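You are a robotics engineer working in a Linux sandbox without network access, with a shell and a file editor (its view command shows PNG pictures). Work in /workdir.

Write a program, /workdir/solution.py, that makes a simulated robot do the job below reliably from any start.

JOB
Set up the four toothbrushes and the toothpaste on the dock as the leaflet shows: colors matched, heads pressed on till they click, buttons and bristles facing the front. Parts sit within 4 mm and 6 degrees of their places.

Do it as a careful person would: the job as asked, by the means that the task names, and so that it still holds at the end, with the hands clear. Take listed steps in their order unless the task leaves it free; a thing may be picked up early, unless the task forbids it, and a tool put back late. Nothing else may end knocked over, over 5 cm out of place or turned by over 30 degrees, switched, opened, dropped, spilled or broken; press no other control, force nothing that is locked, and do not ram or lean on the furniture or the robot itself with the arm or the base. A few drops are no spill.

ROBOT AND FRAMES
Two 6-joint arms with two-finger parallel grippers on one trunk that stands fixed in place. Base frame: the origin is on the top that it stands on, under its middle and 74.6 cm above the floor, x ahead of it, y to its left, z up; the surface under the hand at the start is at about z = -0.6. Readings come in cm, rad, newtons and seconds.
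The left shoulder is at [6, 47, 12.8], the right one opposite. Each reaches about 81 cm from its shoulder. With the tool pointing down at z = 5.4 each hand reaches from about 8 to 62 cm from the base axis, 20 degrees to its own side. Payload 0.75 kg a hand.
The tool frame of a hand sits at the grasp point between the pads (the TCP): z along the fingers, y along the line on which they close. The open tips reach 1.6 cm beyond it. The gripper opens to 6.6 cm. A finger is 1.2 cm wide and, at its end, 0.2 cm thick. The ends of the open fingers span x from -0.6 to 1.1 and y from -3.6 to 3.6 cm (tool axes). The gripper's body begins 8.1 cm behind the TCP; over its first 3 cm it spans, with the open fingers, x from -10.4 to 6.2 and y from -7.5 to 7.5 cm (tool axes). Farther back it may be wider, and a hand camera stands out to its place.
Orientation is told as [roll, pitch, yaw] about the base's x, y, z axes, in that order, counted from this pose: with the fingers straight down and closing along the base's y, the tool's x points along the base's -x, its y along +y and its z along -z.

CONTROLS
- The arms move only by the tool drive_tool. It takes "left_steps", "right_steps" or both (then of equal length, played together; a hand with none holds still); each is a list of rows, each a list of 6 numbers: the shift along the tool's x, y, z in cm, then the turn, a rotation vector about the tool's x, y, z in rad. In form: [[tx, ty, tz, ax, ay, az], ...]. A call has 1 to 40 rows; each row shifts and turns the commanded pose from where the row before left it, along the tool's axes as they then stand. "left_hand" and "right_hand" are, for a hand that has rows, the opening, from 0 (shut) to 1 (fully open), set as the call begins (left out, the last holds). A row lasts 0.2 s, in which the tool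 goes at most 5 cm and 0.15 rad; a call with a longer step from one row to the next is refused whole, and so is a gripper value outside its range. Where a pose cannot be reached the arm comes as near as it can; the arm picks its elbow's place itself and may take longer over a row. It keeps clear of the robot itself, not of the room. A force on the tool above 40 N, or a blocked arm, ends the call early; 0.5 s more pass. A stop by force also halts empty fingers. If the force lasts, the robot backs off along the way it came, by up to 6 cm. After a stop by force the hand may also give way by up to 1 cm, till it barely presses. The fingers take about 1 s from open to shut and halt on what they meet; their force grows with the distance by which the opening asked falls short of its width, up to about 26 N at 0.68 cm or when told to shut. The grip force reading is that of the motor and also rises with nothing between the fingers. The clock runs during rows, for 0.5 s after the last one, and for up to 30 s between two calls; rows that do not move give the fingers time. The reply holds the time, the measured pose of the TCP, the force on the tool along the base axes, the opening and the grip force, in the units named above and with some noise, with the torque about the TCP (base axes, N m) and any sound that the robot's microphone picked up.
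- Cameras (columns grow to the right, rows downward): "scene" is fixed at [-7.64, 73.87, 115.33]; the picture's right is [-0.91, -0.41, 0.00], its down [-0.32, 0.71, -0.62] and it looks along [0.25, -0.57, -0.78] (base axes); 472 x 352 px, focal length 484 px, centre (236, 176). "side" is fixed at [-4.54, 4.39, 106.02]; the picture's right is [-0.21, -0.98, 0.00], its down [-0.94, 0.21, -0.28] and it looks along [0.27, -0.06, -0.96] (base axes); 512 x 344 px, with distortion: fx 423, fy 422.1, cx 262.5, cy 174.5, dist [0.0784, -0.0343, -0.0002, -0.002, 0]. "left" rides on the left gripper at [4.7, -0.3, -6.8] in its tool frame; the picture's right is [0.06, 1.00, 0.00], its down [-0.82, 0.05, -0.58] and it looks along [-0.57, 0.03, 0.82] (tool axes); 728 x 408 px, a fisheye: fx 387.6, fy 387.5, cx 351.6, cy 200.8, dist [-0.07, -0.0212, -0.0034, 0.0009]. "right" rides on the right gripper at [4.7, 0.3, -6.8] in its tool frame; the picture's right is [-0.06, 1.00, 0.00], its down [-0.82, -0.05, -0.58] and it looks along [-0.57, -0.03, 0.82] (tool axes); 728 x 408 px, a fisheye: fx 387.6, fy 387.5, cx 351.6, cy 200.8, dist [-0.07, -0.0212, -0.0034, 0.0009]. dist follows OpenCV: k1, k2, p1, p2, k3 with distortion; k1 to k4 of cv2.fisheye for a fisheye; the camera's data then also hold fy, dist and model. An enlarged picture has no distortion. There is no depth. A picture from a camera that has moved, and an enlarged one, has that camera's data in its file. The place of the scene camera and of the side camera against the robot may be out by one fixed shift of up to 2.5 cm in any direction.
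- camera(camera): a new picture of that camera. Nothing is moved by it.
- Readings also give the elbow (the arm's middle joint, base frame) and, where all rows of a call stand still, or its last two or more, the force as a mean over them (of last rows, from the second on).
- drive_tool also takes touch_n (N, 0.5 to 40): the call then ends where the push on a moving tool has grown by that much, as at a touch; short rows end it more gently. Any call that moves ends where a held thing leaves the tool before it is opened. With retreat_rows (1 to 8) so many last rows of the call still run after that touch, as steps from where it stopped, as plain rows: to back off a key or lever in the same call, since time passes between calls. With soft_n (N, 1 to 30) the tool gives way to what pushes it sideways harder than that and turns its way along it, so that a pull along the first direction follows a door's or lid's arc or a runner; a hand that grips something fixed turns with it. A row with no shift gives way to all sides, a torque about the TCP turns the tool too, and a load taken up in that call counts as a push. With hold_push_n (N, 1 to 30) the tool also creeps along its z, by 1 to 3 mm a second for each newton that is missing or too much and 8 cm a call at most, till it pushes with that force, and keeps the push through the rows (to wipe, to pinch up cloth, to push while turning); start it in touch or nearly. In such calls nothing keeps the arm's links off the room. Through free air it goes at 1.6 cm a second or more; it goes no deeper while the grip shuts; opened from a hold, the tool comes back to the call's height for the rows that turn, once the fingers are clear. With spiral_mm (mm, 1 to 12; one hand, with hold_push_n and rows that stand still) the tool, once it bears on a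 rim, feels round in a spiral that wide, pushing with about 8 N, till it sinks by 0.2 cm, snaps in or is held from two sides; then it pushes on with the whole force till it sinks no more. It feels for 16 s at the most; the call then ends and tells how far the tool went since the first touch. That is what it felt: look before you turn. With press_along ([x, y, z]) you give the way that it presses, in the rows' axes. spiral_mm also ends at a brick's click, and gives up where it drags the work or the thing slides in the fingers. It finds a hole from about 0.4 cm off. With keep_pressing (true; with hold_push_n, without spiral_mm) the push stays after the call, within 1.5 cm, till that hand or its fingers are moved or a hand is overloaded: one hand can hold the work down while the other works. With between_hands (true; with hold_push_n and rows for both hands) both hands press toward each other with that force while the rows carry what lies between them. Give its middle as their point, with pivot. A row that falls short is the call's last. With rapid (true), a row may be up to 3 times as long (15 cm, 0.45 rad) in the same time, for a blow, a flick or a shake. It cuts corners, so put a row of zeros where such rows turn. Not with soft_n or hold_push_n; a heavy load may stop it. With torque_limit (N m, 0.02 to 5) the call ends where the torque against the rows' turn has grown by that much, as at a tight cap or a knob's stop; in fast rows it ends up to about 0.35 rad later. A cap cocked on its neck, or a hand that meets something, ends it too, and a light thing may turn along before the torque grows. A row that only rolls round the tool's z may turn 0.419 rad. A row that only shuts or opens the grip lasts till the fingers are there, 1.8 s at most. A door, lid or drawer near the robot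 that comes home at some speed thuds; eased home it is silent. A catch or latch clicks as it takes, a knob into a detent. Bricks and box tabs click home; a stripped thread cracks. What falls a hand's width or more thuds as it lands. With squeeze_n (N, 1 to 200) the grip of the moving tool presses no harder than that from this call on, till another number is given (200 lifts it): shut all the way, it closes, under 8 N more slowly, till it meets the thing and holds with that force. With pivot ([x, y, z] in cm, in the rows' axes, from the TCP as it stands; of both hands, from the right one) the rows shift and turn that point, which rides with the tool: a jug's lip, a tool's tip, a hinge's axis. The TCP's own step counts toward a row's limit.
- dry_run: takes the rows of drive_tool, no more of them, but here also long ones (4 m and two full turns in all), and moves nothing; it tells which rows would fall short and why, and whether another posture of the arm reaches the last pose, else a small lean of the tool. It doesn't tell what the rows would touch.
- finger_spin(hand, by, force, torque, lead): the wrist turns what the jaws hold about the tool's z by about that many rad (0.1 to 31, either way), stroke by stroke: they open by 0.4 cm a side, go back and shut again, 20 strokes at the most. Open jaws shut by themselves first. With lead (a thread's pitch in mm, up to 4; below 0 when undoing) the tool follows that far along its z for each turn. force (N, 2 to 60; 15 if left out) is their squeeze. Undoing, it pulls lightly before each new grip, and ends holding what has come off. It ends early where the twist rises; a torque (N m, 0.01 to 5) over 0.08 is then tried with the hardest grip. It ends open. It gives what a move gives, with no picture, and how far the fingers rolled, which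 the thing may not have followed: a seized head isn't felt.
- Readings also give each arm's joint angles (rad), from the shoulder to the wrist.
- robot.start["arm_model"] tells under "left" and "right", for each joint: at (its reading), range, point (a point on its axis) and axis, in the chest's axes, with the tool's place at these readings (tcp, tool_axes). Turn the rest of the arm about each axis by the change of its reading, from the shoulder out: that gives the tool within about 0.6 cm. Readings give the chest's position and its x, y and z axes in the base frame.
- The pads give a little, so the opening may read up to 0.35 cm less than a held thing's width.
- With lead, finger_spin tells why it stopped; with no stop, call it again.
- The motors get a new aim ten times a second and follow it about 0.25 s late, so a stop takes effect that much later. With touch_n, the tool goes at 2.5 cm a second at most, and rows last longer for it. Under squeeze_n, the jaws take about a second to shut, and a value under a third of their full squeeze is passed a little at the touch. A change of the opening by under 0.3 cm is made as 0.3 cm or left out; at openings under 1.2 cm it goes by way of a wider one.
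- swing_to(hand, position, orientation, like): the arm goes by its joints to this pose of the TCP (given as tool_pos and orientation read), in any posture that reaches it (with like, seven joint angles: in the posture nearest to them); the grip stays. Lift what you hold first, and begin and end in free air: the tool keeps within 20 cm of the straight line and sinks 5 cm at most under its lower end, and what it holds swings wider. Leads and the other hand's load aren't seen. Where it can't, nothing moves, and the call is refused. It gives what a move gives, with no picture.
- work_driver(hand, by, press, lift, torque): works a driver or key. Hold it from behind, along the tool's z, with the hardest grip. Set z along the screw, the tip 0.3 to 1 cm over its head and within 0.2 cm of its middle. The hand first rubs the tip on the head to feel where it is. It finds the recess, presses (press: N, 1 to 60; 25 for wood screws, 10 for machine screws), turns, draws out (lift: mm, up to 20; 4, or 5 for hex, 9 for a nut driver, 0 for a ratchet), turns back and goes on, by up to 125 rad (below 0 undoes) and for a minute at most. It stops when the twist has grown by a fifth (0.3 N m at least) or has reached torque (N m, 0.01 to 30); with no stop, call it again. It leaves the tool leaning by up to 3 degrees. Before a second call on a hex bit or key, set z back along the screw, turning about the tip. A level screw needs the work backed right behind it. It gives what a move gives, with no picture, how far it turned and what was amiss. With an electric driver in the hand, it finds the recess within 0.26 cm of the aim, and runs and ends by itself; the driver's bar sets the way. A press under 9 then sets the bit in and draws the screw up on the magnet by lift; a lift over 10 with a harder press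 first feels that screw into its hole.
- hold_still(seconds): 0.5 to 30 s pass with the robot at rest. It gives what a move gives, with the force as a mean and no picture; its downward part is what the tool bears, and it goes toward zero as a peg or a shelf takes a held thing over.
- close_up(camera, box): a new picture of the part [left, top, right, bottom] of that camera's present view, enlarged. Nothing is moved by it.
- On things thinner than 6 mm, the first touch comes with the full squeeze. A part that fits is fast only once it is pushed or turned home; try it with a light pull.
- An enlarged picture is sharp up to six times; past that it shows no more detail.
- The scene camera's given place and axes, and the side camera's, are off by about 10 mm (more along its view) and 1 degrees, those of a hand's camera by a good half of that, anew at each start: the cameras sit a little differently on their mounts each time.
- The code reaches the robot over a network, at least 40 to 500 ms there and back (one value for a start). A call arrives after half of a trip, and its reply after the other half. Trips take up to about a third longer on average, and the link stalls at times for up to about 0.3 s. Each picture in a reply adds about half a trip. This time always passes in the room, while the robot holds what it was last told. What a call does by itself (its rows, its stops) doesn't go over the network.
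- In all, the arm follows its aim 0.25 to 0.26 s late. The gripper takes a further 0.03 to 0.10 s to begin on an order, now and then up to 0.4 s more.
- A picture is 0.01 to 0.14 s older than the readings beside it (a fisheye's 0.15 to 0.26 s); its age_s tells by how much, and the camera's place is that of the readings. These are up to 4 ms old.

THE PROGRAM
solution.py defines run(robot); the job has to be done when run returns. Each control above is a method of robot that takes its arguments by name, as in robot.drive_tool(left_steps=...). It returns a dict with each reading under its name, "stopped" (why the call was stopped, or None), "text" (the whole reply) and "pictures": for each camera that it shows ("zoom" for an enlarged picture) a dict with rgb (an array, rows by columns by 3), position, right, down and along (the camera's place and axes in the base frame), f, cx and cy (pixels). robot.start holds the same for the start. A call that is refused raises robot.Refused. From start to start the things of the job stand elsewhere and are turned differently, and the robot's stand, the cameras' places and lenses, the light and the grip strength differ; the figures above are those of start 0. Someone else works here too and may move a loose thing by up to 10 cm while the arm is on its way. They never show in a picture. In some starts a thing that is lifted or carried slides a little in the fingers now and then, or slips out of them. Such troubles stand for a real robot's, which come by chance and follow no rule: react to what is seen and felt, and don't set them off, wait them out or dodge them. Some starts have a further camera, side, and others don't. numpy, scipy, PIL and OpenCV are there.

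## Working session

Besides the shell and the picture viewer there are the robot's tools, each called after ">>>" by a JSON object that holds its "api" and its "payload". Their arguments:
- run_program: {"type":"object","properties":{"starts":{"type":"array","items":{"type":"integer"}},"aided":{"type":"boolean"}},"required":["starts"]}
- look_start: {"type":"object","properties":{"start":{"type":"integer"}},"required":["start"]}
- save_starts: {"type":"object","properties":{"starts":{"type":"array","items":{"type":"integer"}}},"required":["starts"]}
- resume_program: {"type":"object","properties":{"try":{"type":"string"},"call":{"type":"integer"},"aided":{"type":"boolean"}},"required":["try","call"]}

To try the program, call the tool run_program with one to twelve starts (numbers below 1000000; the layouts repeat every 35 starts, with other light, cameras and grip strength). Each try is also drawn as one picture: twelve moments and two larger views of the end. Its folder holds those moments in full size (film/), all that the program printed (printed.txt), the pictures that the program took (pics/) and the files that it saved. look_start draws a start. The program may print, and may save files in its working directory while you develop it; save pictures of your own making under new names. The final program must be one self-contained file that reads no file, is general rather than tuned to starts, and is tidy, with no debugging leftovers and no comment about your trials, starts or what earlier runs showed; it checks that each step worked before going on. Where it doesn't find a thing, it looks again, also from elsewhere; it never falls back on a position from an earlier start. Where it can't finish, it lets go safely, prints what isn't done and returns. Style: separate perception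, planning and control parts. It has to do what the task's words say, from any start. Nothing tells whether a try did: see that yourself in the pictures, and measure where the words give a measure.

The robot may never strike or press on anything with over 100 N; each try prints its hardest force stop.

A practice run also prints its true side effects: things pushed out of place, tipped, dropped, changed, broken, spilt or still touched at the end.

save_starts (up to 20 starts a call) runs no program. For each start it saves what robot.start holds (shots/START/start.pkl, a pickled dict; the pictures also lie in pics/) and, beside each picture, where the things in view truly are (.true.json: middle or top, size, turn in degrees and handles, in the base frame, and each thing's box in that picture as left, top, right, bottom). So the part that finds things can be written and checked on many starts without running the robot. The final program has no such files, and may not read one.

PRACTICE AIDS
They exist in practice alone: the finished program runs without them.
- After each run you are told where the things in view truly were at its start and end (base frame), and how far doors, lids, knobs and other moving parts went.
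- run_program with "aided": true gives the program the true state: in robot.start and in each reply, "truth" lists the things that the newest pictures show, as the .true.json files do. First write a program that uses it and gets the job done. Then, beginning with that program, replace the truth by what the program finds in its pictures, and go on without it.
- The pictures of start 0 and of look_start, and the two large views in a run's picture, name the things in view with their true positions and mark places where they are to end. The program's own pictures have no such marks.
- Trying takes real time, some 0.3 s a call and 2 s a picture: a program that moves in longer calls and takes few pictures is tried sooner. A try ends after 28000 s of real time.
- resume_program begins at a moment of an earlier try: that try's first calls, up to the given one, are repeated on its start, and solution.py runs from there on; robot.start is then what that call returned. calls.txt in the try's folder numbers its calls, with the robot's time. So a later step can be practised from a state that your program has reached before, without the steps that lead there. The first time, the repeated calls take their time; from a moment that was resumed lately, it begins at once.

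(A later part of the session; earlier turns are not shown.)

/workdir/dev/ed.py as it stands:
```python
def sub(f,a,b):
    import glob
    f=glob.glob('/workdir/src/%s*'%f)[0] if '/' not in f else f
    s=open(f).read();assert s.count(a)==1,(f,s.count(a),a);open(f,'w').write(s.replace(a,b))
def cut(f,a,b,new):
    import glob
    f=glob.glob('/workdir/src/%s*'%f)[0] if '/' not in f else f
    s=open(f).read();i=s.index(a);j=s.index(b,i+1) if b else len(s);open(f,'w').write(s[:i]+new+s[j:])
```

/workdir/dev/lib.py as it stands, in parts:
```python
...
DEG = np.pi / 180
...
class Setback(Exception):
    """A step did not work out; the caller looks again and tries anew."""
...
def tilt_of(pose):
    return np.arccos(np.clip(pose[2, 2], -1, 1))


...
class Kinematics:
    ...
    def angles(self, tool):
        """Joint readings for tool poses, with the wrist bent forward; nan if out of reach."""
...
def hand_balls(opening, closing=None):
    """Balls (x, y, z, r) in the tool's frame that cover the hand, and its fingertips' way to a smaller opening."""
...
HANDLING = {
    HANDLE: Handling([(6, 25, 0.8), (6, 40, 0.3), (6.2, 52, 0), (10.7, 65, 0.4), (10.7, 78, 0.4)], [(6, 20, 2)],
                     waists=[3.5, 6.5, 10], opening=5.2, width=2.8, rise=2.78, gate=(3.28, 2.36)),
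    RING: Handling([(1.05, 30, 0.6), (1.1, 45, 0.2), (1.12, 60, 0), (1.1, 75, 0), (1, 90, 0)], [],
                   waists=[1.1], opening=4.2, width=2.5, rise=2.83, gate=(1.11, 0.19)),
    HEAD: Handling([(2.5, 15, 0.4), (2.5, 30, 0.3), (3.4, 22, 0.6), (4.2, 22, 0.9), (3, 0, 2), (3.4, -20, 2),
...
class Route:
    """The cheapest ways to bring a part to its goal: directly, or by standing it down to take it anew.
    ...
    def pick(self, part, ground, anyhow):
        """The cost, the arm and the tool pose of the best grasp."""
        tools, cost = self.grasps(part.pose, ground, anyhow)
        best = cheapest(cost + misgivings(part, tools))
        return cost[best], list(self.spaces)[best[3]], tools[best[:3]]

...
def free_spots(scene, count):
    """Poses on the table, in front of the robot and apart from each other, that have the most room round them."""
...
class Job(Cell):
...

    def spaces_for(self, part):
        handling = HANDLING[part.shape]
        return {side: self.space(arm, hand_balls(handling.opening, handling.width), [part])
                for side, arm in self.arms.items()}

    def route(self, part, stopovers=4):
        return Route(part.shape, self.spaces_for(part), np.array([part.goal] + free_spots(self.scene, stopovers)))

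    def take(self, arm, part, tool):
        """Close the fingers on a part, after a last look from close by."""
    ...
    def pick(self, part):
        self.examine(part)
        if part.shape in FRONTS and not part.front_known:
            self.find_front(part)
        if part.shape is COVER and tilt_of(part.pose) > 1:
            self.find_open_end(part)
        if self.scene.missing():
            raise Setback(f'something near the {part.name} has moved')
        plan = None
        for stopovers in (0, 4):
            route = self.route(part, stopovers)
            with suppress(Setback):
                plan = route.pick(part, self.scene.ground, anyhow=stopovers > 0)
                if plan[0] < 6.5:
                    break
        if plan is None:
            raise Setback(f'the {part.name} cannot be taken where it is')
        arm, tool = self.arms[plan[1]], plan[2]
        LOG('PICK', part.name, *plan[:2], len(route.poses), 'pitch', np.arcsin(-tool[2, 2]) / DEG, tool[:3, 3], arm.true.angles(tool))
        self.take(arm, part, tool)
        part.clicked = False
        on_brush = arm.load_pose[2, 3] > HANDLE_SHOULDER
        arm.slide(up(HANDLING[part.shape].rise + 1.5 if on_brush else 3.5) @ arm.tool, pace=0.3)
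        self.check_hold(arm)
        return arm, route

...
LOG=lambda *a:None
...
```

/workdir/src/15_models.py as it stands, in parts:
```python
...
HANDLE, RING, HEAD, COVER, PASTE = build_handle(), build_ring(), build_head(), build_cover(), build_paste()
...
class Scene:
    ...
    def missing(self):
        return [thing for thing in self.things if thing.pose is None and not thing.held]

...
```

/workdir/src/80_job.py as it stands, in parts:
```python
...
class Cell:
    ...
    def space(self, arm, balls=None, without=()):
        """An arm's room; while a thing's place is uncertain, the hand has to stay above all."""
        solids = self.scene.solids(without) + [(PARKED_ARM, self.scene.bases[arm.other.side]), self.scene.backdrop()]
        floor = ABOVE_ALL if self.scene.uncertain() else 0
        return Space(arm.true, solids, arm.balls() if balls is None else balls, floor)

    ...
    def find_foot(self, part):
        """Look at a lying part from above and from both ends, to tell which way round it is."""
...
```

```bash
cd /workdir; cat src/55_grasps.py; cat src/15_models.py
```

```text
BACK_OFF = np.array([2.6, 0, -6.5])


def tool_poses(heights, pitches, flips):
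    """Poses of the tool in the frame of a part that it holds."""
    return shift(on_axis(heights)) @ turn(1, (90 + pitches) * DEG) @ turn(2, np.pi * flips) @ shift(-PINCH)


class Handling:
    """How a kind of part is handled.

    A hold is (height on the part, pitch of the fingers toward its foot in degrees, cost), with the camera on the
    side of the foot or, if `flipped`, of the top.  Just to get the part out of a tight spot, it may be taken with
    any pitch at the heights `waists`.  The fingers come with `opening` and meet the part at about `width`.
    `rise` is how far the part slides onto its seat; it is lined up at the first height of `gate` and is past the
    narrowest place at the second.  Then it is brought to the heights `halts`, and let go at the last."""

    def __init__(self, holds, flipped, waists, opening, width, rise, gate, halts=(0,), squeeze=200):
        self.heights, pitches, self.costs = np.array(holds + flipped, float).T
        flips = np.arange(len(pitches)) >= len(holds)
        self.grasps, self.usual = tool_poses(self.heights, pitches, flips), ~flips & (pitches > 10)
        heights, pitches, flips = np.reshape(np.meshgrid(waists, np.linspace(-60, 80, 8), [0, 1]), (3, -1))
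        self.makeshifts, self.makeshift_costs = tool_poses(heights, pitches, flips), 2 + (pitches / 80) ** 2
        self.opening, self.width, self.squeeze = opening, width, squeeze
        self.rise, self.gate, self.halts = rise, gate, halts


HANDLING = {
    HANDLE: Handling([(6, 25, 0.8), (6, 40, 0.3), (6.2, 52, 0), (10.7, 65, 0.4), (10.7, 78, 0.4)], [(6, 20, 2)],
                     waists=[3.5, 6.5, 10], opening=5.2, width=2.8, rise=2.78, gate=(3.28, 2.36)),
    RING: Handling([(1.05, 30, 0.6), (1.1, 45, 0.2), (1.12, 60, 0), (1.1, 75, 0), (1, 90, 0)], [],
                   waists=[1.1], opening=4.2, width=2.5, rise=2.83, gate=(1.11, 0.19)),
    HEAD: Handling([(2.5, 15, 0.4), (2.5, 30, 0.3), (3.4, 22, 0.6), (4.2, 22, 0.9), (3, 0, 2), (3.4, -20, 2),
                    (3.4, 45, 0.1), (3.4, 60, 0), (3.4, 75, 0)],
                   [(2.6, 20, 0.4), (3.4, 10, 0.3), (3.4, 28, 0.4), (4.2, 20, 0.9), (3.4, -15, 2)],
                   waists=[2, 3.4, 4.8], opening=2.3, width=0.9, rise=2.13, gate=(2.63, 1.71), halts=[1.6]),
    COVER: Handling([(2.6, 28, 0.9), (3.2, 45, 0.5), (4.2, 58, 0.2), (5.5, 70, 0), (6.5, 80, 0)], [(4.2, 10, 2)],
                    waists=[1.6, 4.2, 6.6], opening=4.3, width=2.5, rise=7.6, gate=(8.1, 6.95), halts=[2.7, 1.1],
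                    squeeze=14),
    PASTE: Handling([(6, 25, 0.8), (6, 40, 0.3), (7, 52, 0), (10.5, 65, 0.3), (11, 78, 0.3)], [(6, 10, 2)],
                    waists=[4, 7, 10.5], opening=5.8, width=3.5, rise=2.78, gate=(3.28, 2.36))}


def efforts(space, tools, rise):
    """How awkward it is to reach the tool poses, to back off from them and to rise from them; inf if impossible."""
    poses = np.stack([tools @ shift(BACK_OFF), tools @ shift(BACK_OFF / 2), tools, up(rise) @ tools], -3)
    q = space.kinematics.angles(poses)
    usable = in_range(q).all(-1) & (np.abs(np.diff(q, axis=-2)).max((-1, -2), initial=0) < 0.9)
    result = np.full(usable.shape, np.inf)
    if usable.any():
        q = q[usable].reshape(-1, 6)
        free = space.clearances(q)[1] + 0.15
        free[:, :len(space.balls)] /= np.clip(0.37 - 0.12 * space.balls[:, 2], 0.2, 1)  # the fingertips need least room
        leeway, slack = free.min(1), np.minimum(q - JOINT_LOW, JOINT_HIGH - q).min(1)
        cost = np.where((leeway > 0.25) & (slack > 0.02), 0.5 / np.maximum(leeway, 0.25) ** 2 + 0.05 / slack, np.inf)
        result[usable] = cost.reshape(-1, 4).max(1)
    return result


def misgivings(part, tools):
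    """Costs of tool poses for each arm that keep a failed way of taking a part from being tried again and again."""
    tips, feet = apply(tools, TIPS[None]), (inverse(tools) @ part.pose)[..., None, :3, 3]
    return (RANDOM.uniform(0, 0.05 + 0.5 * min(part.setbacks, 4), tools.shape[:-2] + (len(SIDES),))
            + sum(3 * np.exp(-norm(tips - place) / 0.6) for place in part.fumbles)
            + sum(np.exp(-norm(feet - place) / 0.5) for place in part.bad_holds))


class Route:
    """The cheapest ways to bring a part to its goal: directly, or by standing it down to take it anew.

    `stations` are the poses where it may stand, the goal first; at each it may have any of the TURNS."""

    STOPOVER, DETOUR = 3.0, 10.0

    def __init__(self, shape, spaces, stations):
        self.shape, self.handling, self.spaces = shape, HANDLING[shape], spaces
        self.poses = stations[:, None] @ TURNS
        tools = self.poses[:, :, None] @ self.handling.grasps
        effort = np.stack([efforts(space, tools, self.handling.rise + 2.5) for space in spaces.values()], -1)
        count = len(TURNS)
        # By station, turn of the part, turn of the grasp on the part, hold and arm.
        effort = effort[:, (np.arange(count)[:, None] + np.arange(count)) % count] + self.handling.costs[:, None] / 2
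        left_to_turn = np.abs(wrap(np.arange(count) * 2 * np.pi / count)) * (shape in FRONTS)
        self.from_station = np.full(self.poses.shape[:2], np.inf)
        self.from_station[0] = 1.5 * (left_to_turn > 0) + 0.8 * left_to_turn
        for _ in range(3):
            self.from_hand = (effort + self.from_station[..., None, None, None]).min((0, 1))
            self.from_station[1:] = self.STOPOVER + (effort[1:] + self.from_hand).min((2, 3, 4))

    def grasps(self, pose, ground, anyhow=False):
        """Tool poses for the part in a pose, and the route's cost by each with each arm.

        `ground` tells what is beneath points.  With `anyhow`, makeshift holds and a slanting hand count too."""
        handling, lies = self.handling, tilt_of(pose) > 1
        holds, onward = handling.grasps, np.minimum(self.from_hand, self.DETOUR) + handling.costs[:, None] / 2
        if anyhow:
            holds = np.vstack([holds, handling.makeshifts])
            onward = np.hstack([onward, 0 * onward[:, :1] + self.DETOUR + handling.makeshift_costs[:, None]])
        roll = wrap(np.arctan2(pose[2, 1], pose[2, 0]) * len(TURNS)) / len(TURNS) * lies
        # The closing fingers line up a part that lies a little askew between them.
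        skews = np.array([0, -10, 10, -20, 20] if lies else [0])[:, None, None] * DEG
        tools = pose @ turn(2, roll) @ TURNS[:, None] @ holds
        pinches = shift(apply(tools, PINCH[None])[..., 0, :])
        tools = pinches @ turn(2, skews) @ inverse(pinches) @ tools
        ends = [hull[:4] for opening in (0, handling.opening + 0.2) for hull in finger_hulls(opening)[:2]]
        tips = apply(tools, np.vstack(ends))
        depth = (ground(tips.reshape(-1, 3)).reshape(tips.shape) - tips)[..., 2].max(-1)
        hull = apply(pose, self.shape.hull)
        afloat = np.clip((hull - ground(hull))[:, 2].min(), 0, 0.3)  # the ground is truly higher by that much
        lift, slant = np.maximum(depth + afloat + 0.18, 0), tools[..., 2, 1]
        tools[..., :3, 3] += lift[..., None] * (UPWARD - LEVEL * slant[..., None] * tools[..., :3, 1])
        usable = (np.abs(slant) < (0.36 if anyhow or not lies else 0.06)) & (lift < 1.1)
        cost = np.full(usable.shape + (len(self.spaces),), np.inf)
        cost[usable] = np.stack([efforts(space, tools[usable], 3.5) for space in self.spaces.values()], -1)
        risk = 25 * skews ** 2 + 50 * lies * slant ** 2 + 15 * np.maximum(lift - 0.6, 0) ** 2
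        return tools, cost + onward + risk[..., None]

    def pick(self, part, ground, anyhow):
        """The cost, the arm and the tool pose of the best grasp."""
        tools, cost = self.grasps(part.pose, ground, anyhow)
        best = cheapest(cost + misgivings(part, tools))
        return cost[best], list(self.spaces)[best[3]], tools[best[:3]]

    def place(self, side, in_hand, stances, ground, aside):
        """Whether the best place for the part that an arm holds is its goal, and the part's pose there.

        A part that cannot be stood up from this grasp is laid down in one of the `stances`, but handier."""
        space = self.spaces[side]
        cost = self.from_station + efforts(space, self.poses @ inverse(in_hand), self.handling.rise + 2.5)
        seen_end_on = abs(unit(PINCH - space.kinematics.mount[:3, 3]) @ in_hand[:3, 2]) > 0.91
        if aside or seen_end_on:
            cost[0] = np.inf
        if cost.min() < self.DETOUR + self.STOPOVER:
            best = cheapest(cost)
            return best[0] == 0, self.poses[best]
        for stance in stances:
            poses = self.poses[1:, ::4] @ stance
            cost = efforts(space, up(0.2) @ poses @ inverse(in_hand), 2)
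            usable = np.isfinite(cost)
            if usable.any():
                cost[usable] += [min(self.grasps(pose, ground)[1].min(), 99) for pose in poses[usable]]
                return False, poses[cheapest(cost)]
        raise Setback('there is no place to put the load')


def turn_wanted(part):
    """The turn that brings a seated part's front ahead or, if that has not been found, into sight."""
    return -yaw_of(part.offset) if part.front_known or abs(yaw_of(part.offset)) > 0.5 else 1.0


def strain_for(head):
    """How to shift a head while turning it, so that its handle stays behind.

    A loose head is eased up its shaft.  One that sits deep, or has dragged the handle round before,
    is leaned along the dock till the handle binds in its socket."""
    if head.offset[2, 3] > 1.2 and abs(yaw_of(head.support.offset)) < 6 * DEG:
        return up(0.12)
    socket = head.support.goal @ up(1.4)
    return up(-0.3) @ socket @ turn(1, 4 * DEG) @ inverse(socket)


def plan_twist(spaces, part, angle, height_cost=0.0):
    """The arm and tool pose with which to turn a standing part by an angle, and how much of it this grasp can do."""
    handling = HANDLING[part.shape]
    tools = part.pose @ TURNS[:, None] @ handling.grasps[handling.usual]
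    effort = np.stack([efforts(space, tools, -0.9 * handling.halts[-1]) for space in spaces.values()], -1)
    effort += (handling.costs + height_cost * handling.heights)[handling.usual, None]
    step = 2 * np.pi / len(TURNS)
    strokes = np.minimum(np.arange(1, abs(angle) // step + 2) * step, abs(angle))
    sense = int(np.sign(angle))
    worst = np.maximum.accumulate([np.roll(effort, -index * sense, 0) for index in range(len(strokes) + 1)])
    rest = abs(angle) - strokes
    best = cheapest(worst[1:] + (1.5 * (rest > 0) + 2 * rest)[:, None, None, None] + misgivings(part, tools))
    return list(spaces)[best[3]], tools[best[1:3]], sense * strokes[best[0]]


def centred(in_hand):
    """A part's pose in the hand once the closing fingers have brought its axis into their middle plane."""
    in_hand = shift(-PINCH) @ in_hand
    axis = in_hand[:3, 2]
    in_hand = from_twist(np.r_[0, 0, 0, np.cross(axis, unit(axis * [1, 0, 1]))]) @ in_hand
    in_hand[1, 3] = 0
    return shift(PINCH) @ in_hand


def free_spots(scene, count):
    """Poses on the table, in front of the robot and apart from each other, that have the most room round them."""
    places = np.pad(grid((13, -30), (42, 31), 2), ((0, 0), (0, 1)))
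    room = np.min([shape.distance(apply(inverse(pose), places + [0, 0, 0.5]), 9) for shape, pose in scene.solids()], 0)
    worth = np.where(room > 3.5, room - 0.15 * np.abs(places[:, 1]), -np.inf)
    spots = []
    while len(spots) < count and np.isfinite(worth).any():
        place = places[np.argmax(worth)]
        spots.append(shift(place))
        worth[norm(places - place) < 9] = -np.inf
    return spots
COLOURS = ('blue', 'pink', 'green', 'orange')
SOCKET_X = {'blue': -12.5, 'pink': -6.5, 'green': -0.5, 'orange': 5.5, 'teal': 12.2}
SOCKET_FLOOR, SOCKET_TOP = 1.42, 4.2
HANDLE_SHOULDER, RING_HEIGHT, TRAY_TOP = 12.17, 0.7, 0.8
WORK_AREA, AHEAD = ((-6, -68), (66, 58)), np.array([30.0, 0, 0])  # what the arms can reach, and where to look first
LEAFLET_LEAN = turn(0, -32 * DEG)


def on_axis(heights):
    return np.outer(heights, [0, 0, 1.0])


def build_dock():
    shape = Shape('dock')
    for colour, x in SOCKET_X.items():
        outer, inner = (2.285, 1.86) if colour == 'teal' else (1.937, 1.497)
        shape.lathe([(SOCKET_FLOOR, outer), (SOCKET_TOP, outer)], 0.9, 0.5, (x, 0))
        shape.rim(SOCKET_TOP, outer, 20, 0.7, (x, 0)).rim(SOCKET_TOP, inner, 20, 1, (x, 0))
        if colour != 'teal':
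            shape.rim(1.62, outer + 0.01, 16, 1, (x, 0)).rim(2.34, outer + 0.01, 16, 1, (x, 0))
    border = [(13.763 * sx + 2.225 * np.cos(angle), 2.256 * sy + 2.225 * np.sin(angle))
              for quarter, (sx, sy) in enumerate([(1, 1), (-1, 1), (-1, -1), (1, -1)])
              for angle in (quarter + np.linspace(0, 1, 5)) * np.pi / 2]
    for z, weight in ((1.376, 1), (0.287, 0.6)):
        shape.line([(x, y, z) for x, y in border + border[:1]], 1.1, weight)
    for x, y in ((15.9, 2), (13.5, 4.4), (15.1, 3.6)):
        shape.box([-x, -y, 0], [x, y, 1.3])
    shape.probe([(x, 0, 1.5) for x in (-13, -9.5, -3.5, 2.5, 8.7, 13)], 3.2, 6.5, (0, 1, 0))
    return shape.probe([(0, y, 1.5) for y in (-2, 2)], 14.7, 18)


def build_tray():
    shape = Shape('tray').box([-11, -8, 0], [11, 8, TRAY_TOP])
    for z, weight in ((TRAY_TOP, 1), (0.05, 0.4)):
        shape.line([(x, y, z) for x, y in ((11, 8), (-11, 8), (-11, -8), (11, -8), (11, 8))], 1, weight)
    for x in (-8.25, -2.75, 2.75, 8.25):
        shape.lathe([(TRAY_TOP, 0.9), (1.8, 0.9)], 9, at=(x, 5.48)).rim(1.8, 0.9, 12, 1, (x, 5.48))
        shape.lathe([(TRAY_TOP, 0.7), (1.4, 0.7), (1.45, 0.32), (2, 0.32)], 9, at=(x, 0))
        shape.lathe([(TRAY_TOP, 0.25), (2.2, 0.25)], 9, at=(x, -5.5))
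    shape.probe([(x, 0, TRAY_TOP) for x in (-9.5, 0, 9.5)], 7, 9.5, (0, 1, 0))
    return shape.probe([(0, y, TRAY_TOP) for y in (-6.5, -3, 3, 6.5)], 10, 12.5)


def build_leaflet():
    shape = Shape('leaflet').box([-21.1, 0, 0], [21.1, 14, 31])
    shape.line([(-21.1, 0, 28), (-21.1, 0, 0.7), (21.1, 0, 0.7), (21.1, 0, 28)], 1)
    ends = [[(x, 0, z), (x, 0, z + 1.5), (1.2 * x, 0, z), (1.3 * x, 0, z)] for x in (-19.8, 19.8) for z in (2, 5)]
    foot = [[(x, 0, 2.1), (x + 1, 0, 2.4), (x, -1, -0.6), (x + 1, -1.6, -1)] for x in (-19, -10, -2, 8, 18)]
    shape.probes = np.array(ends + foot)
    return shape


def build_handle():
    shape = Shape('handle')
    shape.lathe([(0, 1.44), (3, 1.46), (8.5, 1.455), (10.3, 1.395), (HANDLE_SHOULDER, 1.305)], 0.45)
    shape.lathe([(HANDLE_SHOULDER, 0.556), (12.78, 0.556)], 0.2).lathe([(12.78, 0.24), (14.8, 0.24), (15, 0.12)], 0.2)
    shape.rim(0.05, 1.44, 20, 0.5).rim(2.87, 1.48, 20).rim(3.2, 1.48, 20)
    return shape.rim(HANDLE_SHOULDER, 1.305, 24).rim(12.78, 0.556, 12)


def build_shaft():
    """A handle's upper end."""
    shape = Shape('shaft').lathe([(10.3, 1.395), (HANDLE_SHOULDER, 1.305)], 0.3).rim(HANDLE_SHOULDER, 1.305, 40)
    shape.lathe([(HANDLE_SHOULDER, 0.556), (12.78, 0.556)], 0.15).rim(12.78, 0.556, 32)
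    return shape.lathe([(12.78, 0.24), (14.8, 0.24), (15, 0.12)], 0.1)


def build_ring():
    shape = Shape('ring').lathe([(0, 1.3), (0.6, 1.3), (RING_HEIGHT, 1.24)], 0.3)
    return shape.rim(0.02, 1.3, 32).rim(0.6, 1.3, 32, 0.6).rim(0.69, 1.245, 32).rim(0.69, 0.66, 20)


def build_head():
    shape = Shape('head')
    shape.lathe([(0, 0.98), (0.44, 0.985), (2.15, 0.585), (3.98, 0.36), (5.4, 0.333)], 0.18)
    return shape.rim(0.01, 0.98, 24).rim(0.36, 0.99, 24).box([-0.55, -0.8, 5.4], [0.55, 0.42, 7.6])


def build_cover():
    shape = Shape('cover', 36).lathe([(0, 1.28), (7.87, 1.27), (8.4, 0.497)], 0.35)
    return shape.rim(0, 1.28, 24).rim(0, 1.06, 24).rim(8.4, 0.497, 16).rim(7.87, 1.27, 24, 0.6)


def build_cover_from_close():
    shape = Shape('cover', 36).lathe([(0, 1.28), (7.75, 1.28)], 0.35, 0.5).rim(0, 1.28, 24, 2).rim(8.4, 0.497, 16)
    shape.hollows = [Shape('hollow').rim(0, 1.12, 24, 1.5).rim(7.89, 1.05, 24, 0.4).rim(8.19, 0.497, 16, 0.4)]
    return shape.lathe([(7.75, 1.28), (7.87, 1.25), (7.97, 1.19), (8.11, 1.05), (8.4, 0.497)], 0.06, 2)


def build_paste():
    shape = Shape('toothpaste')
    shape.lathe([(0, 1.8), (3.57, 1.81), (10.59, 1.815), (13.78, 1.745), (14.2, 1.39)], 0.5)
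    shape.rim(0.15, 1.8, 24, 0.5).rim(3.57, 1.82, 24).rim(10.59, 1.82, 24)
    return shape.rim(11.49, 1.8, 24).rim(14.2, 1.39, 24)


def build_guarded():
    """The foot of an arm, as the robot keeps the hand away from it, in the shoulder's frame."""
    shape = Shape('guarded').lathe([(-5, 4.8), (1, 4.8)], 999).box([-20, -2.7, -9], [9.9, 2.7, -4.85])
    for x, y, r in ((4.1, 2.7, 5.8), (1.1, 3, 6.35), (-1.85, 3.3, 6.9)):
        for side in (1, -1):
            shape.lathe([(-9, r), (-4.85, r)], 999, at=(x, side * y))
    return shape


def build_fingertips():
    """The open fingers' edges that their camera sees, in the tool's frame."""
    edge = np.array([[1.592, 4.259, -1.282], [0.767, 3.521, 1.718], [0.767, 3.342, 1.718], [-0.137, 3.281, 1.551],
                     [-1.265, 3.608, -1.449]])
    return Shape('fingertips').line(edge, 0.1).line(edge * [1, -1, 1], 0.1)


FINGERTIPS = build_fingertips()
DOCK, TRAY, LEAFLET = build_dock(), build_tray(), build_leaflet()
HANDLE, RING, HEAD, COVER, PASTE = build_handle(), build_ring(), build_head(), build_cover(), build_paste()
ROUND = np.linspace(0, 2 * np.pi, 40, endpoint=False)
BUTTON = np.c_[0.55 * np.cos(ROUND), np.full(len(ROUND), -1.53), 7.96 + 0.94 * np.sin(ROUND)]
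HANDLE_WITH_BUTTON = build_handle().loop(BUTTON, 1.5)
COVER_FROM_CLOSE = build_cover_from_close()
# The patch that tells a part's front, and the piece that hides it from behind, as corners of convex bodies.
FRONTS = {HANDLE: (BUTTON, np.c_[1.45 * np.cos(ROUND), 1.45 * np.sin(ROUND), np.resize([3, 12], len(ROUND))]),
          HEAD: (box_corners([-0.46, -0.84, 5.52], [0.46, 0, 7.34]), box_corners([-0.52, 0, 5.4], [0.52, 0.4, 7.55]))}
# What shows beneath a part as it is put on: a shape in its support's frame, and the heights over its seat that matter.
SEATS = {HANDLE: DOCK, PASTE: DOCK, RING: build_shaft(), HEAD: build_shaft().mount(RING, HANDLE_SHOULDER),
         COVER: Shape('brush').mount(RING, HANDLE_SHOULDER).mount(HEAD, HANDLE_SHOULDER + RING_HEIGHT)}
MOUTHS = {HANDLE: [2.8], PASTE: [2.8], RING: [0.8, 1.5], HEAD: [0.3, 1.5], COVER: [2, 6]}
# The band where a part wears its colour, from one (r, z) to another.
BANDS = {HANDLE: [(1.45, 3.6), (1.35, 11.6)], RING: [(0.85, 0.7), (1.3, 0.55)], HEAD: [(0.97, 0.16), (0.97, 0.3)],
         COVER: [(1.27, 1), (1.27, 7)], PASTE: [(1.8, 4), (1.8, 10)]}
PASTE_CAP = [(1.79, 11.9), (1.75, 13.5)]
SOCKET = Shape('socket').lathe([(SOCKET_FLOOR, 2.15), (SOCKET_TOP, 2.15)], 999)
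TRUNK = Shape('trunk').lathe([(0, 6.3), (5, 6.3), (14, 4), (100, 3)], 999)
ARM_BASE = Shape('arm base').box([-22, -10.2, 0], [10.2, 10.2, 1.2]).lathe([(1, 9), (2.5, 6.5), (17, 6)], 999)
ARM_BASE.box([-19, -5, 0], [0, 5, 6])
GUARDED = build_guarded()
PARKED_ARM = Shape('parked arm').box([-20, -8, 20], [28, 8, 70])
WALL = Shape('wall').box([-150, 21, 0], [150, 99, 99])
BACKDROP = Shape('backdrop').box([-150, 21, 0], [150, 99, 99]).box([-150, 11, 0], [150, 99, 30])


class Thing:
    """A thing on the table: its shape and colour, its pose (None while unknown) and where on what it belongs."""

    def __init__(self, shape, colour, support=None, seat=None):
        self.shape, self.colour, self.support, self.seat = shape, colour, support, seat
        self.name = f'{colour} {shape.name}'
        self.pose = self.last_place = None
        self.glimpse = None  # the direction from which it was seen, as long as that was the only one
        self.hunches = []    # where its colour has shown since it went missing
        self.fumbles = []    # where the fingertips were when taking it failed
        self.bad_holds = []  # where its foot was in the hand when seating it failed
        self.skew = 0.0      # how far it is turned against its support, once it is fast on that
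        self.tries = self.setbacks = 0
        self.held = self.front_known = self.clicked = self.done = False

    def lose(self, place):
        """The thing is no longer where it was, but likely near the given place."""
        self.pose, self.last_place, self.glimpse, self.hunches = None, place, None, []
        self.held = self.front_known = self.done = False

    def likelihood(self, points):
        """How likely the missing thing is at each of the points."""
        if self.last_place is None:
            return np.exp(-norm(points - AHEAD) / 30)
        return np.exp(-norm((points - self.last_place) * LEVEL) / 9)

    @property
    def lost_near_seat(self):
        return (self.last_place is not None and self.support is not None and self.support.pose is not None
                and norm((self.last_place - self.goal[:3, 3])[:2]) < 12)

    @property
    def middle(self):
        return apply(self.pose, self.shape.bounds).mean(0)

    @property
    def corners(self):
        return apply(self.pose, self.shape.corners)

    @property
    def goal(self):
        return self.support.pose @ self.seat

    def over_seat(self, height):
        return (self.goal @ up(height))[:3, 3]

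    @property
    def mouth(self):
        """Points round the place where the part goes onto its support."""
        return around(apply(self.goal, on_axis(MOUTHS[self.shape])), 1.4)

    @property
    def offset(self):
        """The pose as seen from the goal."""
        return inverse(self.goal) @ self.pose

    def sits(self, lift=0.0):
        """Whether it stands on its seat, or leans up to `lift` over it, however it is turned."""
        if self.pose is None or self.support.pose is None:
            return False
        offset, highest = self.offset, lift + (0.5 if self.support.shape is DOCK else 0.25)
        return norm(offset[:2, 3]) < 0.6 and -0.45 < offset[2, 3] < highest and tilt_of(offset) < 0.1 + 0.1 * lift


class Scene:
    """All that is known of the table, whose top is the plane z = 0.  `parts` is in the leaflet's order."""

    def __init__(self, shoulders):
        self.dock, self.tray, self.leaflet = Thing(DOCK, 'white'), Thing(TRAY, 'wood'), Thing(LEAFLET, 'white')
        sockets = {colour: shift([x, 0, SOCKET_FLOOR]) for colour, x in SOCKET_X.items()}
        handles = [Thing(HANDLE, colour, self.dock, sockets[colour]) for colour in COLOURS]
        on_ring = up(HANDLE_SHOULDER + RING_HEIGHT)
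        self.steps = [handles,
                      [Thing(RING, handle.colour, handle, up(HANDLE_SHOULDER)) for handle in handles],
                      [Thing(HEAD, handle.colour, handle, on_ring) for handle in handles],
                      [Thing(COVER, 'clear', handle, on_ring) for handle in handles],
                      [Thing(PASTE, 'teal', self.dock, sockets['teal'])]]
        self.parts = sum(self.steps, [])
        self.things = [self.dock, self.tray, self.leaflet] + self.parts
        self.bases = {side: upright(*shoulder[:2], 0) for side, shoulder in shoulders.items()}

    def missing(self):
        return [thing for thing in self.things if thing.pose is None and not thing.held]

    def uncertain(self):
        """The things that are missing, or were seen from one side only."""
        return self.missing() + [part for part in self.parts if part.glimpse is not None]

    def set_down(self, thing, pose):
        """Note a thing's new pose; what is seated on it has gone along."""
        thing.pose = pose
        for part in self.parts:
            if part.support is thing and part.done:
                self.set_down(part, part.goal)

    def solids(self, without=()):
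        """(shape, pose) of all that stands on the table."""
        things = [(thing.shape, thing.pose) for thing in self.things if thing.pose is not None and thing not in without]
        return things + [(TRUNK, np.eye(4))] + [(ARM_BASE, pose) for pose in self.bases.values()]

    def backdrop(self):
        """(shape, pose) of the wall behind the leaflet or, till that is seen, of all the room that the two may fill."""
        if self.leaflet.pose is None:
            return BACKDROP, upright(28 if self.dock.pose is None else min(self.dock.pose[0, 3] + 8, 41), 0, -np.pi / 2)
        return WALL, upright(*self.leaflet.pose[:2, 3], yaw_of(self.leaflet.pose))

    def screens(self, without=()):
        """The solids that hide other things."""
        return [(shape, pose) for shape, pose in self.solids(without) if shape not in (COVER, TRAY)]

    def ground(self, points):
        """The points (x, y) with the height of what a thing would rest on there."""
        points = np.pad(points[:, :2], ((0, 0), (0, 1)))
        for thing, top in ((self.tray, TRAY_TOP), (self.dock, SOCKET_FLOOR)):
            if thing.pose is not None:
                points[(np.abs(apply(inverse(thing.pose), points)) < thing.shape.bounds[1])[:, :2].all(1), 2] = top
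        return points
```

```bash
cd /workdir; cat src/37_detect.py; cat dev/mock.py; cat dev/build.py; ls dev
```

```text
def best_views(views, points, screens, count):
    """The views that show the points largest."""
    def merit(view):
        seen = view.shows(points) & ~hidden(view.eye, points, screens)
        return seen.mean() ** 2 * view.f / norm(points.mean(0) - view.eye)

    merits = np.array([merit(view) for view in views])
    return [views[index] for index in np.argsort(-merits)[:count] if merits[index] > 0.4 * merits.max()]


def find_large(views, thing, screens=(), slack=(0, 0)):
    """The best fit of the dock, the tray or the leaflet; `slack` is what the cameras' height and tilt may be off."""
    (stances, shifts, turns), = stances_of(thing.shape)
    shifts, turns = np.add(shifts, [0, 0, slack[0]]), np.add(turns, [slack[1], slack[1], 0])
    fits = [NO_FIT]
    for pose in scan_contrast(views, thing, stances, np.pad(grid(*WORK_AREA, 1), ((0, 0), (0, 1))), 3):
        chosen = best_views(views, apply(pose, thing.shape.inner_probes), screens, 4)
        for start in pose @ standing(1 if thing.shape is LEAFLET else 2):
            fits.append(fit_shape(chosen, thing.shape, start, spread(start, shift(start[:3, 3]), shifts, turns),
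                                  screens, tries=80 // max(len(chosen), 1)))
    return max(fits, key=lambda fit: fit.score * (fit.shown > 0.5))


def unexplained(view, scene, without=()):
    """A mask of the view without the things that are known, but for the plates on which a part may lie."""
    mask = view.free.copy()
    sockets = [(SOCKET, scene.dock.pose @ shift([x, 0, 0])) for x in SOCKET_X.values()]
    for shape, pose in scene.solids([scene.tray, scene.dock, *without]) + sockets:
        corners = apply(pose, shape.hull * [1, shape is not LEAFLET, 1])
        if shape not in (TRUNK, ARM_BASE) and (apply(view.back, corners)[:, 2] > 0).any():
            view.paint(mask, corners, 0, 3)
    return mask


def open_places(scene):
    """Points all over the table at which a part may rest."""
    places = scene.ground(grid(*WORK_AREA, 0.33))
    for solid, pose in scene.solids(scene.things):
        places = places[solid.distance(apply(inverse(pose), places + 1.8 * UPWARD), 1) > 0.5]
    return places


def stray_colour(view, mask, colour, places):
    """The place at which the unmasked view shows a colour best, or None if it does not show it."""
    cue = cv2.blur(view.cue(colour) * (mask > 0), (5, 5))
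    values = cue.take(view.cells(*apply(view.back, places).T)) * (norm(places - view.eye) < 60)
    return places[np.argmax(values)] if values.max() > 0.6 else None


def guesses(view, mask, shape, ways, places, count):
    """Poses, with their covariances, at which the unmasked view may show a part that rests in one of the ways."""
    stances, shifts, turns = ways
    for pose in scan_outlines(view, view.grain * mask, shape, stances, places, count):
        depth = 0.4 * np.r_[unit(apply(inverse(pose), view.eye[None])[0]), 0, 0, 0]
        yield pose, spread(pose, shift((pose @ up(shape.height / 2))[:3, 3]), shifts, turns) + np.outer(depth, depth)


def overlaps(shape, pose, solids):
    """Whether a part in this pose would stand inside one of the solids."""
    points = apply(pose, on_axis(np.linspace(0.2, 0.8, 5) * shape.height))
    return any((other.distance(apply(inverse(place), points), 1) < 0.15).mean() > 0.3 for other, place in solids)


def tint_of(view, pose, band):
    """The tint of a band round a part, where it faces the camera."""
    eye = apply(inverse(pose), view.eye[None])[0]
    angles = np.arctan2(eye[1], eye[0]) + np.linspace(-0.8, 0.8, 9)
    points = apply(pose @ turn(2, angles), np.insert(np.linspace(*band, 5), 1, 0, 1)).reshape(-1, 3)
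    return np.median(view.tints(view.pixels_at(points)), 0)


def colour_of(view, shape, pose):
    """The colour that a part wears, or 'clear' if it shows none."""
    tint = tint_of(view, pose, BANDS[shape])
    if norm(tint) < (0.45 if shape is COVER else 0.15):
        return 'clear'
    return max(COLOURS + ('teal',), key=lambda colour: tint @ unit(np.array(TINTS[colour])))


def right_way_round(view, part, screens):
    """How well a view agrees with which end of a cover, or of the toothpaste, is taken for its foot."""
    if part.shape is PASTE:
        return tint_of(view, part.pose, PASTE_CAP) @ TINTS[part.colour]
    return fit_again(view, part, screens, 0.3).score


def surfaced(shape, pose, eye):
    """A part's pose, drawn toward the eye till its side is out of the table."""
    middle = (pose @ up(shape.height / 2))[:3, 3]
    sunk = max(shape.radius(shape.height / 2) * np.sin(tilt_of(pose)) - middle[2], 0)
    return shift((eye - middle) * sunk / (eye - middle)[2]) @ pose


def fit_again(view, thing, screens, slack, rise=0.12):
    """Fit a thing near where it is known to be; it may be off by `slack` to the sides and by `rise` in height."""
    def fit_from(pose, pivot, more, turns):
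        cov = spread(pose, shift(pivot), [slack, slack, rise + more], turns)
        return fit_shape([view], thing.shape, pose, cov, screens)

    if tilt_of(thing.pose) > 20 * DEG:
        more = 0 if thing.shape is COVER else 0.08
        return fit_from(surfaced(thing.shape, thing.pose, view.eye), thing.middle, more, 0.05)
    foot = thing.pose[:3, 3]
    erect = shift(foot) @ turn(2, yaw_of(thing.pose))
    if thing.support is None:
        poses = erect @ standing(2 if thing.shape is TRAY else 1)  # the tray looks nearly the same both ways round
        fits = [fit_from(pose, foot, 0, [0.003, 0.003, slack / 15]) for pose in poses]
        return fits[-1] if fits[-1].score > fits[0].score + 0.02 else fits[0]
    fit = fit_from(erect, foot, 0, [0.03 if thing.shape is RING else 0.012] * 2 + [1e-4])
    leaning = fit if fit.score > 0.8 else fit_from(thing.pose, foot, 0.28, [0.08, 0.08, 1e-4])
    return leaning if leaning.score > fit.score + 0.1 else fit


def fit_in_hand(view, shape, tool, in_hand, screens):
    """Fit a held part where it was in the hand; only a clearly better fit shows that it has slid or swung."""
    pinch = tool @ shift(PINCH)

    def fit_from(pose, slack, model=shape):
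        cov = spread(pose, pinch, [slack, 0.05, slack], [0.02, 0.3 * slack, 0.02])
        return fit_shape([view], model, pose, cov, screens)

    def merit(fit):
        pinched = shape.distance(apply(inverse(fit.pose) @ tool, PINCH[None]), 1)[0] < 0.6
        return fit.score * (pinched and fit.shown > max(0.6 * unmoved.shown, 0.2))

    best = unmoved = fit_from(tool @ in_hand, 0.12)
    if unmoved.score < 0.75:
        moved = max((fit_from(pinch @ turn(1, swing) @ shift(-PINCH) @ in_hand @ up(slide * shape.height), 0.35)
                     for slide in (0.07, 0, -0.07, -0.14, -0.21) for swing in (-0.5, -0.25, 0, 0.25, 0.5)), key=merit)
        best = moved if merit(moved) > max(unmoved.score + 0.12, 0.58) else unmoved
    if shape is COVER:  # its inner edges can pass for its outline, unless they are fitted too
        fits = [fit_from(pose, 0.2, COVER_FROM_CLOSE) for pose in (tool @ in_hand, best.pose, best.pose @ up(-0.4))]
        best.pose = max(fits, key=lambda fit: fit.score * fit.shown ** 0.5).pose
    return best


def fit_on_seat(view, part, screens):
    """Fit a part on its seat, where it may have stuck on its way down."""
    poses = part.goal @ shift(on_axis([0, 0.6, 1.3, 2]))
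    fits = [fit_shape([view], part.shape, pose, spread(pose, pose, [0.1, 0.1, 0.25], [0.015, 0.015, 1e-4]), screens)
            for pose in poses]
    return max(fits, key=lambda fit: fit.score)
"""offline run of the job's logic and planning from a setup checkpoint: ideal arm, stubbed perception"""
import sys; sys.path.insert(0,'/workdir/dev')
from cp import *
import re,time,glob,collections,traceback
class Robot:
    Refused=KeyboardInterrupt
    def __init__(s,no):
        s.start=pickle.load(open(f'/workdir/shots/0/start.pkl','rb'));s.t=0;s.width={k:6.6 for k in SIDES};s.T={};s.want=0
    def reply(s):
        r=dict(stopped=None,text='',heard='snap' if s.press else None)
        for k,T in s.T.items():
            p=inverse(BASE_HEIGHT)@T@DOWN
            r.update({k+'_tool_pos':p[:3,3],k+'_orientation':Rotation.from_matrix(p[:3,:3]).as_euler('xyz'),k+'_width':s.width[k],k+'_force':[0,0,0],k+'_grasp_force':0})
        return r
    def drive_tool(s,**k):
        s.press=any(f.name=='press' for f in traceback.extract_stack(limit=5))
        for side in SIDES:
            for row in k.get(side+'_steps',[]): s.T[side]=s.T[side]@from_twist(row);s.t+=.2
            if side+'_hand' in k: s.width[side]=6.6*k[side+'_hand'] or s.want
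        s.t+=.8;return s.reply()
    def close_up(s,camera,box):
        T=inverse(BASE_HEIGHT)@s.T[camera]@s.job.arms[camera].nominal.mount
        return {'pictures':{'zoom':dict(rgb=np.zeros((60,60,3),np.uint8),f=40,cx=30,cy=30,position=T[:3,3],right=T[:3,0],down=T[:3,1],along=T[:3,2])}}
def play(run,verbose=0):
    log=open('/workdir/runs/%s/log.txt'%run).read();n=int(re.search(r'(\d+) .*CHECKPOINT setup',log)[1]);old=cp('%s/cp%04d.pkl'%(run,n))
    lib.Softness.USUAL=lib.Softness.USUAL*0
    r=Robot(0);j=r.job=lib.Job(r);j.scene.bases=old.scene.bases;count=collections.Counter();worst=collections.defaultdict(float)
    for a,b in zip(j.scene.things,old.scene.things): a.pose=b.pose
    for k,a in j.arms.items():
        b=old.arms[k];a.nominal,a.true,a.q,a.lens=b.nominal,b.true,b.q,b.lens;a.aim=r.T[k]=a.nominal.tool(a.q)
    def LOG(*a):
        count[a[0]]+=1
        if a[0] in('PICK','TWIST'): r.want=[HANDLING[p.shape].width for p in j.scene.parts if p.name==a[1]][0]
        if a[0]=='PICK': k=a[1].split()[1];worst[k]=max(worst[k],round(float(a[2]),1))
        if a[0] in ('PICK','PUT','TWIST') and verbose or verbose>1: print('%.0f'%r.t,*[round(float(x),2) if isinstance(x,(float,np.floating)) else x for x in a])
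        if count['SETBACK']==15 and a[0]=='SETBACK': raise Stuck('limit')
    class DEV: compare=save=lambda *a:'';line_up=True
    lib.LOG=LOG;lib.DEV=DEV
    lib.fit_shape=lambda views,shape,pose,cov,*a,**k:Fit(pose,cov,.9,.9)
    spin={}
    def evidence(view,shape,colour,pose):
        first=(shape,colour) not in spin;spin[shape,colour]=1
        return np.eye(36)[lib.RANDOM.integers(36) if first else 0]
    lib.front_evidence=evidence;lib.fine_turn=lambda *a:0.0
    t=time.process_time()
    try: j.do_all()
    except Stuck as e: print('STUCK',e)
    j.withdraw();j.report()
    print(run,'sim %.0f cpu %.0f'%(r.t,time.process_time()-t),{k:count[k] for k in('PICK','TWIST','SETBACK')},dict(worst),[p.name for p in j.scene.parts if not p.done])
    return j
if __name__=='__main__':
    for run in sorted(glob.glob('/workdir/runs/%s'%sys.argv[1])): play(run[14:],int(sys.argv[2]) if len(sys.argv)>2 else 0)
import glob,sys,re
src='\n\n'.join(open(f).read() for f in sorted(glob.glob('/workdir/src/*.py')))
open('/workdir/dev/lib.py','w').write(src+'\nLOG=lambda *a:None\nSHOW=lambda *a:None\n')
if 'final' in sys.argv: open('/workdir/solution.py','w').write(re.sub(r'(?m)^ *(LOG|SHOW)\(.*\n','',src))
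elif len(sys.argv)>1:
    open('/workdir/solution.py','w').write(src.replace('def run(robot)','def run_job(robot)')+'\n\n'+open('/workdir/dev/'+sys.argv[1]+'.py').read()+'''
def run(robot):
    import sys,traceback;sys.path.insert(0,'/workdir/dev');import hooks
    dev=hooks.Dev(robot,globals())
    try: experiment(dev)
    except Exception: LOG(traceback.format_exc());print(traceback.format_exc()[-300:])
''')
__pycache__
body.pkl
build.py
c4.pkl
c4.py
c5.py
c6.pkl
c6.py
cal.pkl
cal1.py
cal2.py
cal3.py
calib.pkl
covlog.py
cp.py
e_all.py
e_dry.py
e_find.py
e_fr.py
e_fr2.py
e_h.py
e_step.py
e_survey.py
e_x.py
ed.py
fin.py
g_dock.py
g_fing.py
g_hand.py
g_handle.py
g_head.py
g_parts.py
geo.py
hooks.py
k0.py
layouts.py
leaf10.pkl
leaf5.pkl
lib.py
limit.txt
lint.py
m0.py
m1.py
m2.py
m3.py
mock.py
mont.py
pm.py
resume.txt
solution_054.py
solution_055.py
src_054
steps.txt
sv.py
t.py
t2.py
t3.py
tr.py
vm.py
why.py
```

```bash
cd /workdir; cat > /tmp/e1.py <<'EOF'
from ed import sub,cut
sub('90','''    def spaces_for(self, part):
        handling = HANDLING[part.shape]
        return {side: self.space(arm, hand_balls(handling.opening, handling.width), [part])
                for side, arm in self.arms.items()}

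    def route(self, part, stopovers=4):
        return Route(part.shape, self.spaces_for(part), np.array([part.goal] + free_spots(self.scene, stopovers)))
''','''    def spaces_for(self, part, without=()):
        handling = HANDLING[part.shape]
        return {side: self.space(arm, hand_balls(handling.opening, handling.width), [part, *without])
                for side, arm in self.arms.items()}

    def route(self, part, stopovers=4, without=()):
        stations = np.array([part.goal] + free_spots(self.scene, stopovers))
        return Route(part.shape, self.spaces_for(part, without), stations)

    def plan_pick(self, part, without=()):
        """The cost, the arm, the tool pose and the route of the best way to take a part; the cost is inf if none is."""
        plan = np.inf, None, None, None
        for stopovers in (0, 4):
            if plan[0] > 6.5:
                route = self.route(part, stopovers, without)
                with suppress(Setback):
                    plan = *route.pick(part, self.scene.ground, anyhow=stopovers > 0), route
        return plan
''')
cut('90','''        if part.shape is COVER and tilt_of(part.pose) > 1:
            self.find_open_end''','''        self.take(arm, part, tool)
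        part.clicked = False''','''        if part.shape in (COVER, PASTE) and tilt_of(part.pose) > 1:
            self.find_foot(part)
        if self.scene.missing():
            raise Setback(f'something near the {part.name} has moved')
        cost, side, tool, route = self.plan_pick(part)
        if cost > 8:
            self.make_room(part, cost - 4)
        if side is None:
            raise Setback(f'the {part.name} cannot be taken where it is')
        arm = self.arms[side]
        LOG('PICK', part.name, cost, side, len(route.poses), 'pitch', np.arcsin(-tool[2, 2]) / DEG, tool[:3, 3], arm.true.angles(tool))
''')
EOF
cat dev/ed.py
```

```text
def sub(f,a,b):
    import glob
    f=glob.glob('/workdir/src/%s*'%f)[0] if '/' not in f else f
    s=open(f).read();assert s.count(a)==1,(f,s.count(a),a);open(f,'w').write(s.replace(a,b))
def cut(f,a,b,new):
    import glob
    f=glob.glob('/workdir/src/%s*'%f)[0] if '/' not in f else f
    s=open(f).read();i=s.index(a);j=s.index(b,i+1) if b else len(s);open(f,'w').write(s[:i]+new+s[j:])
```

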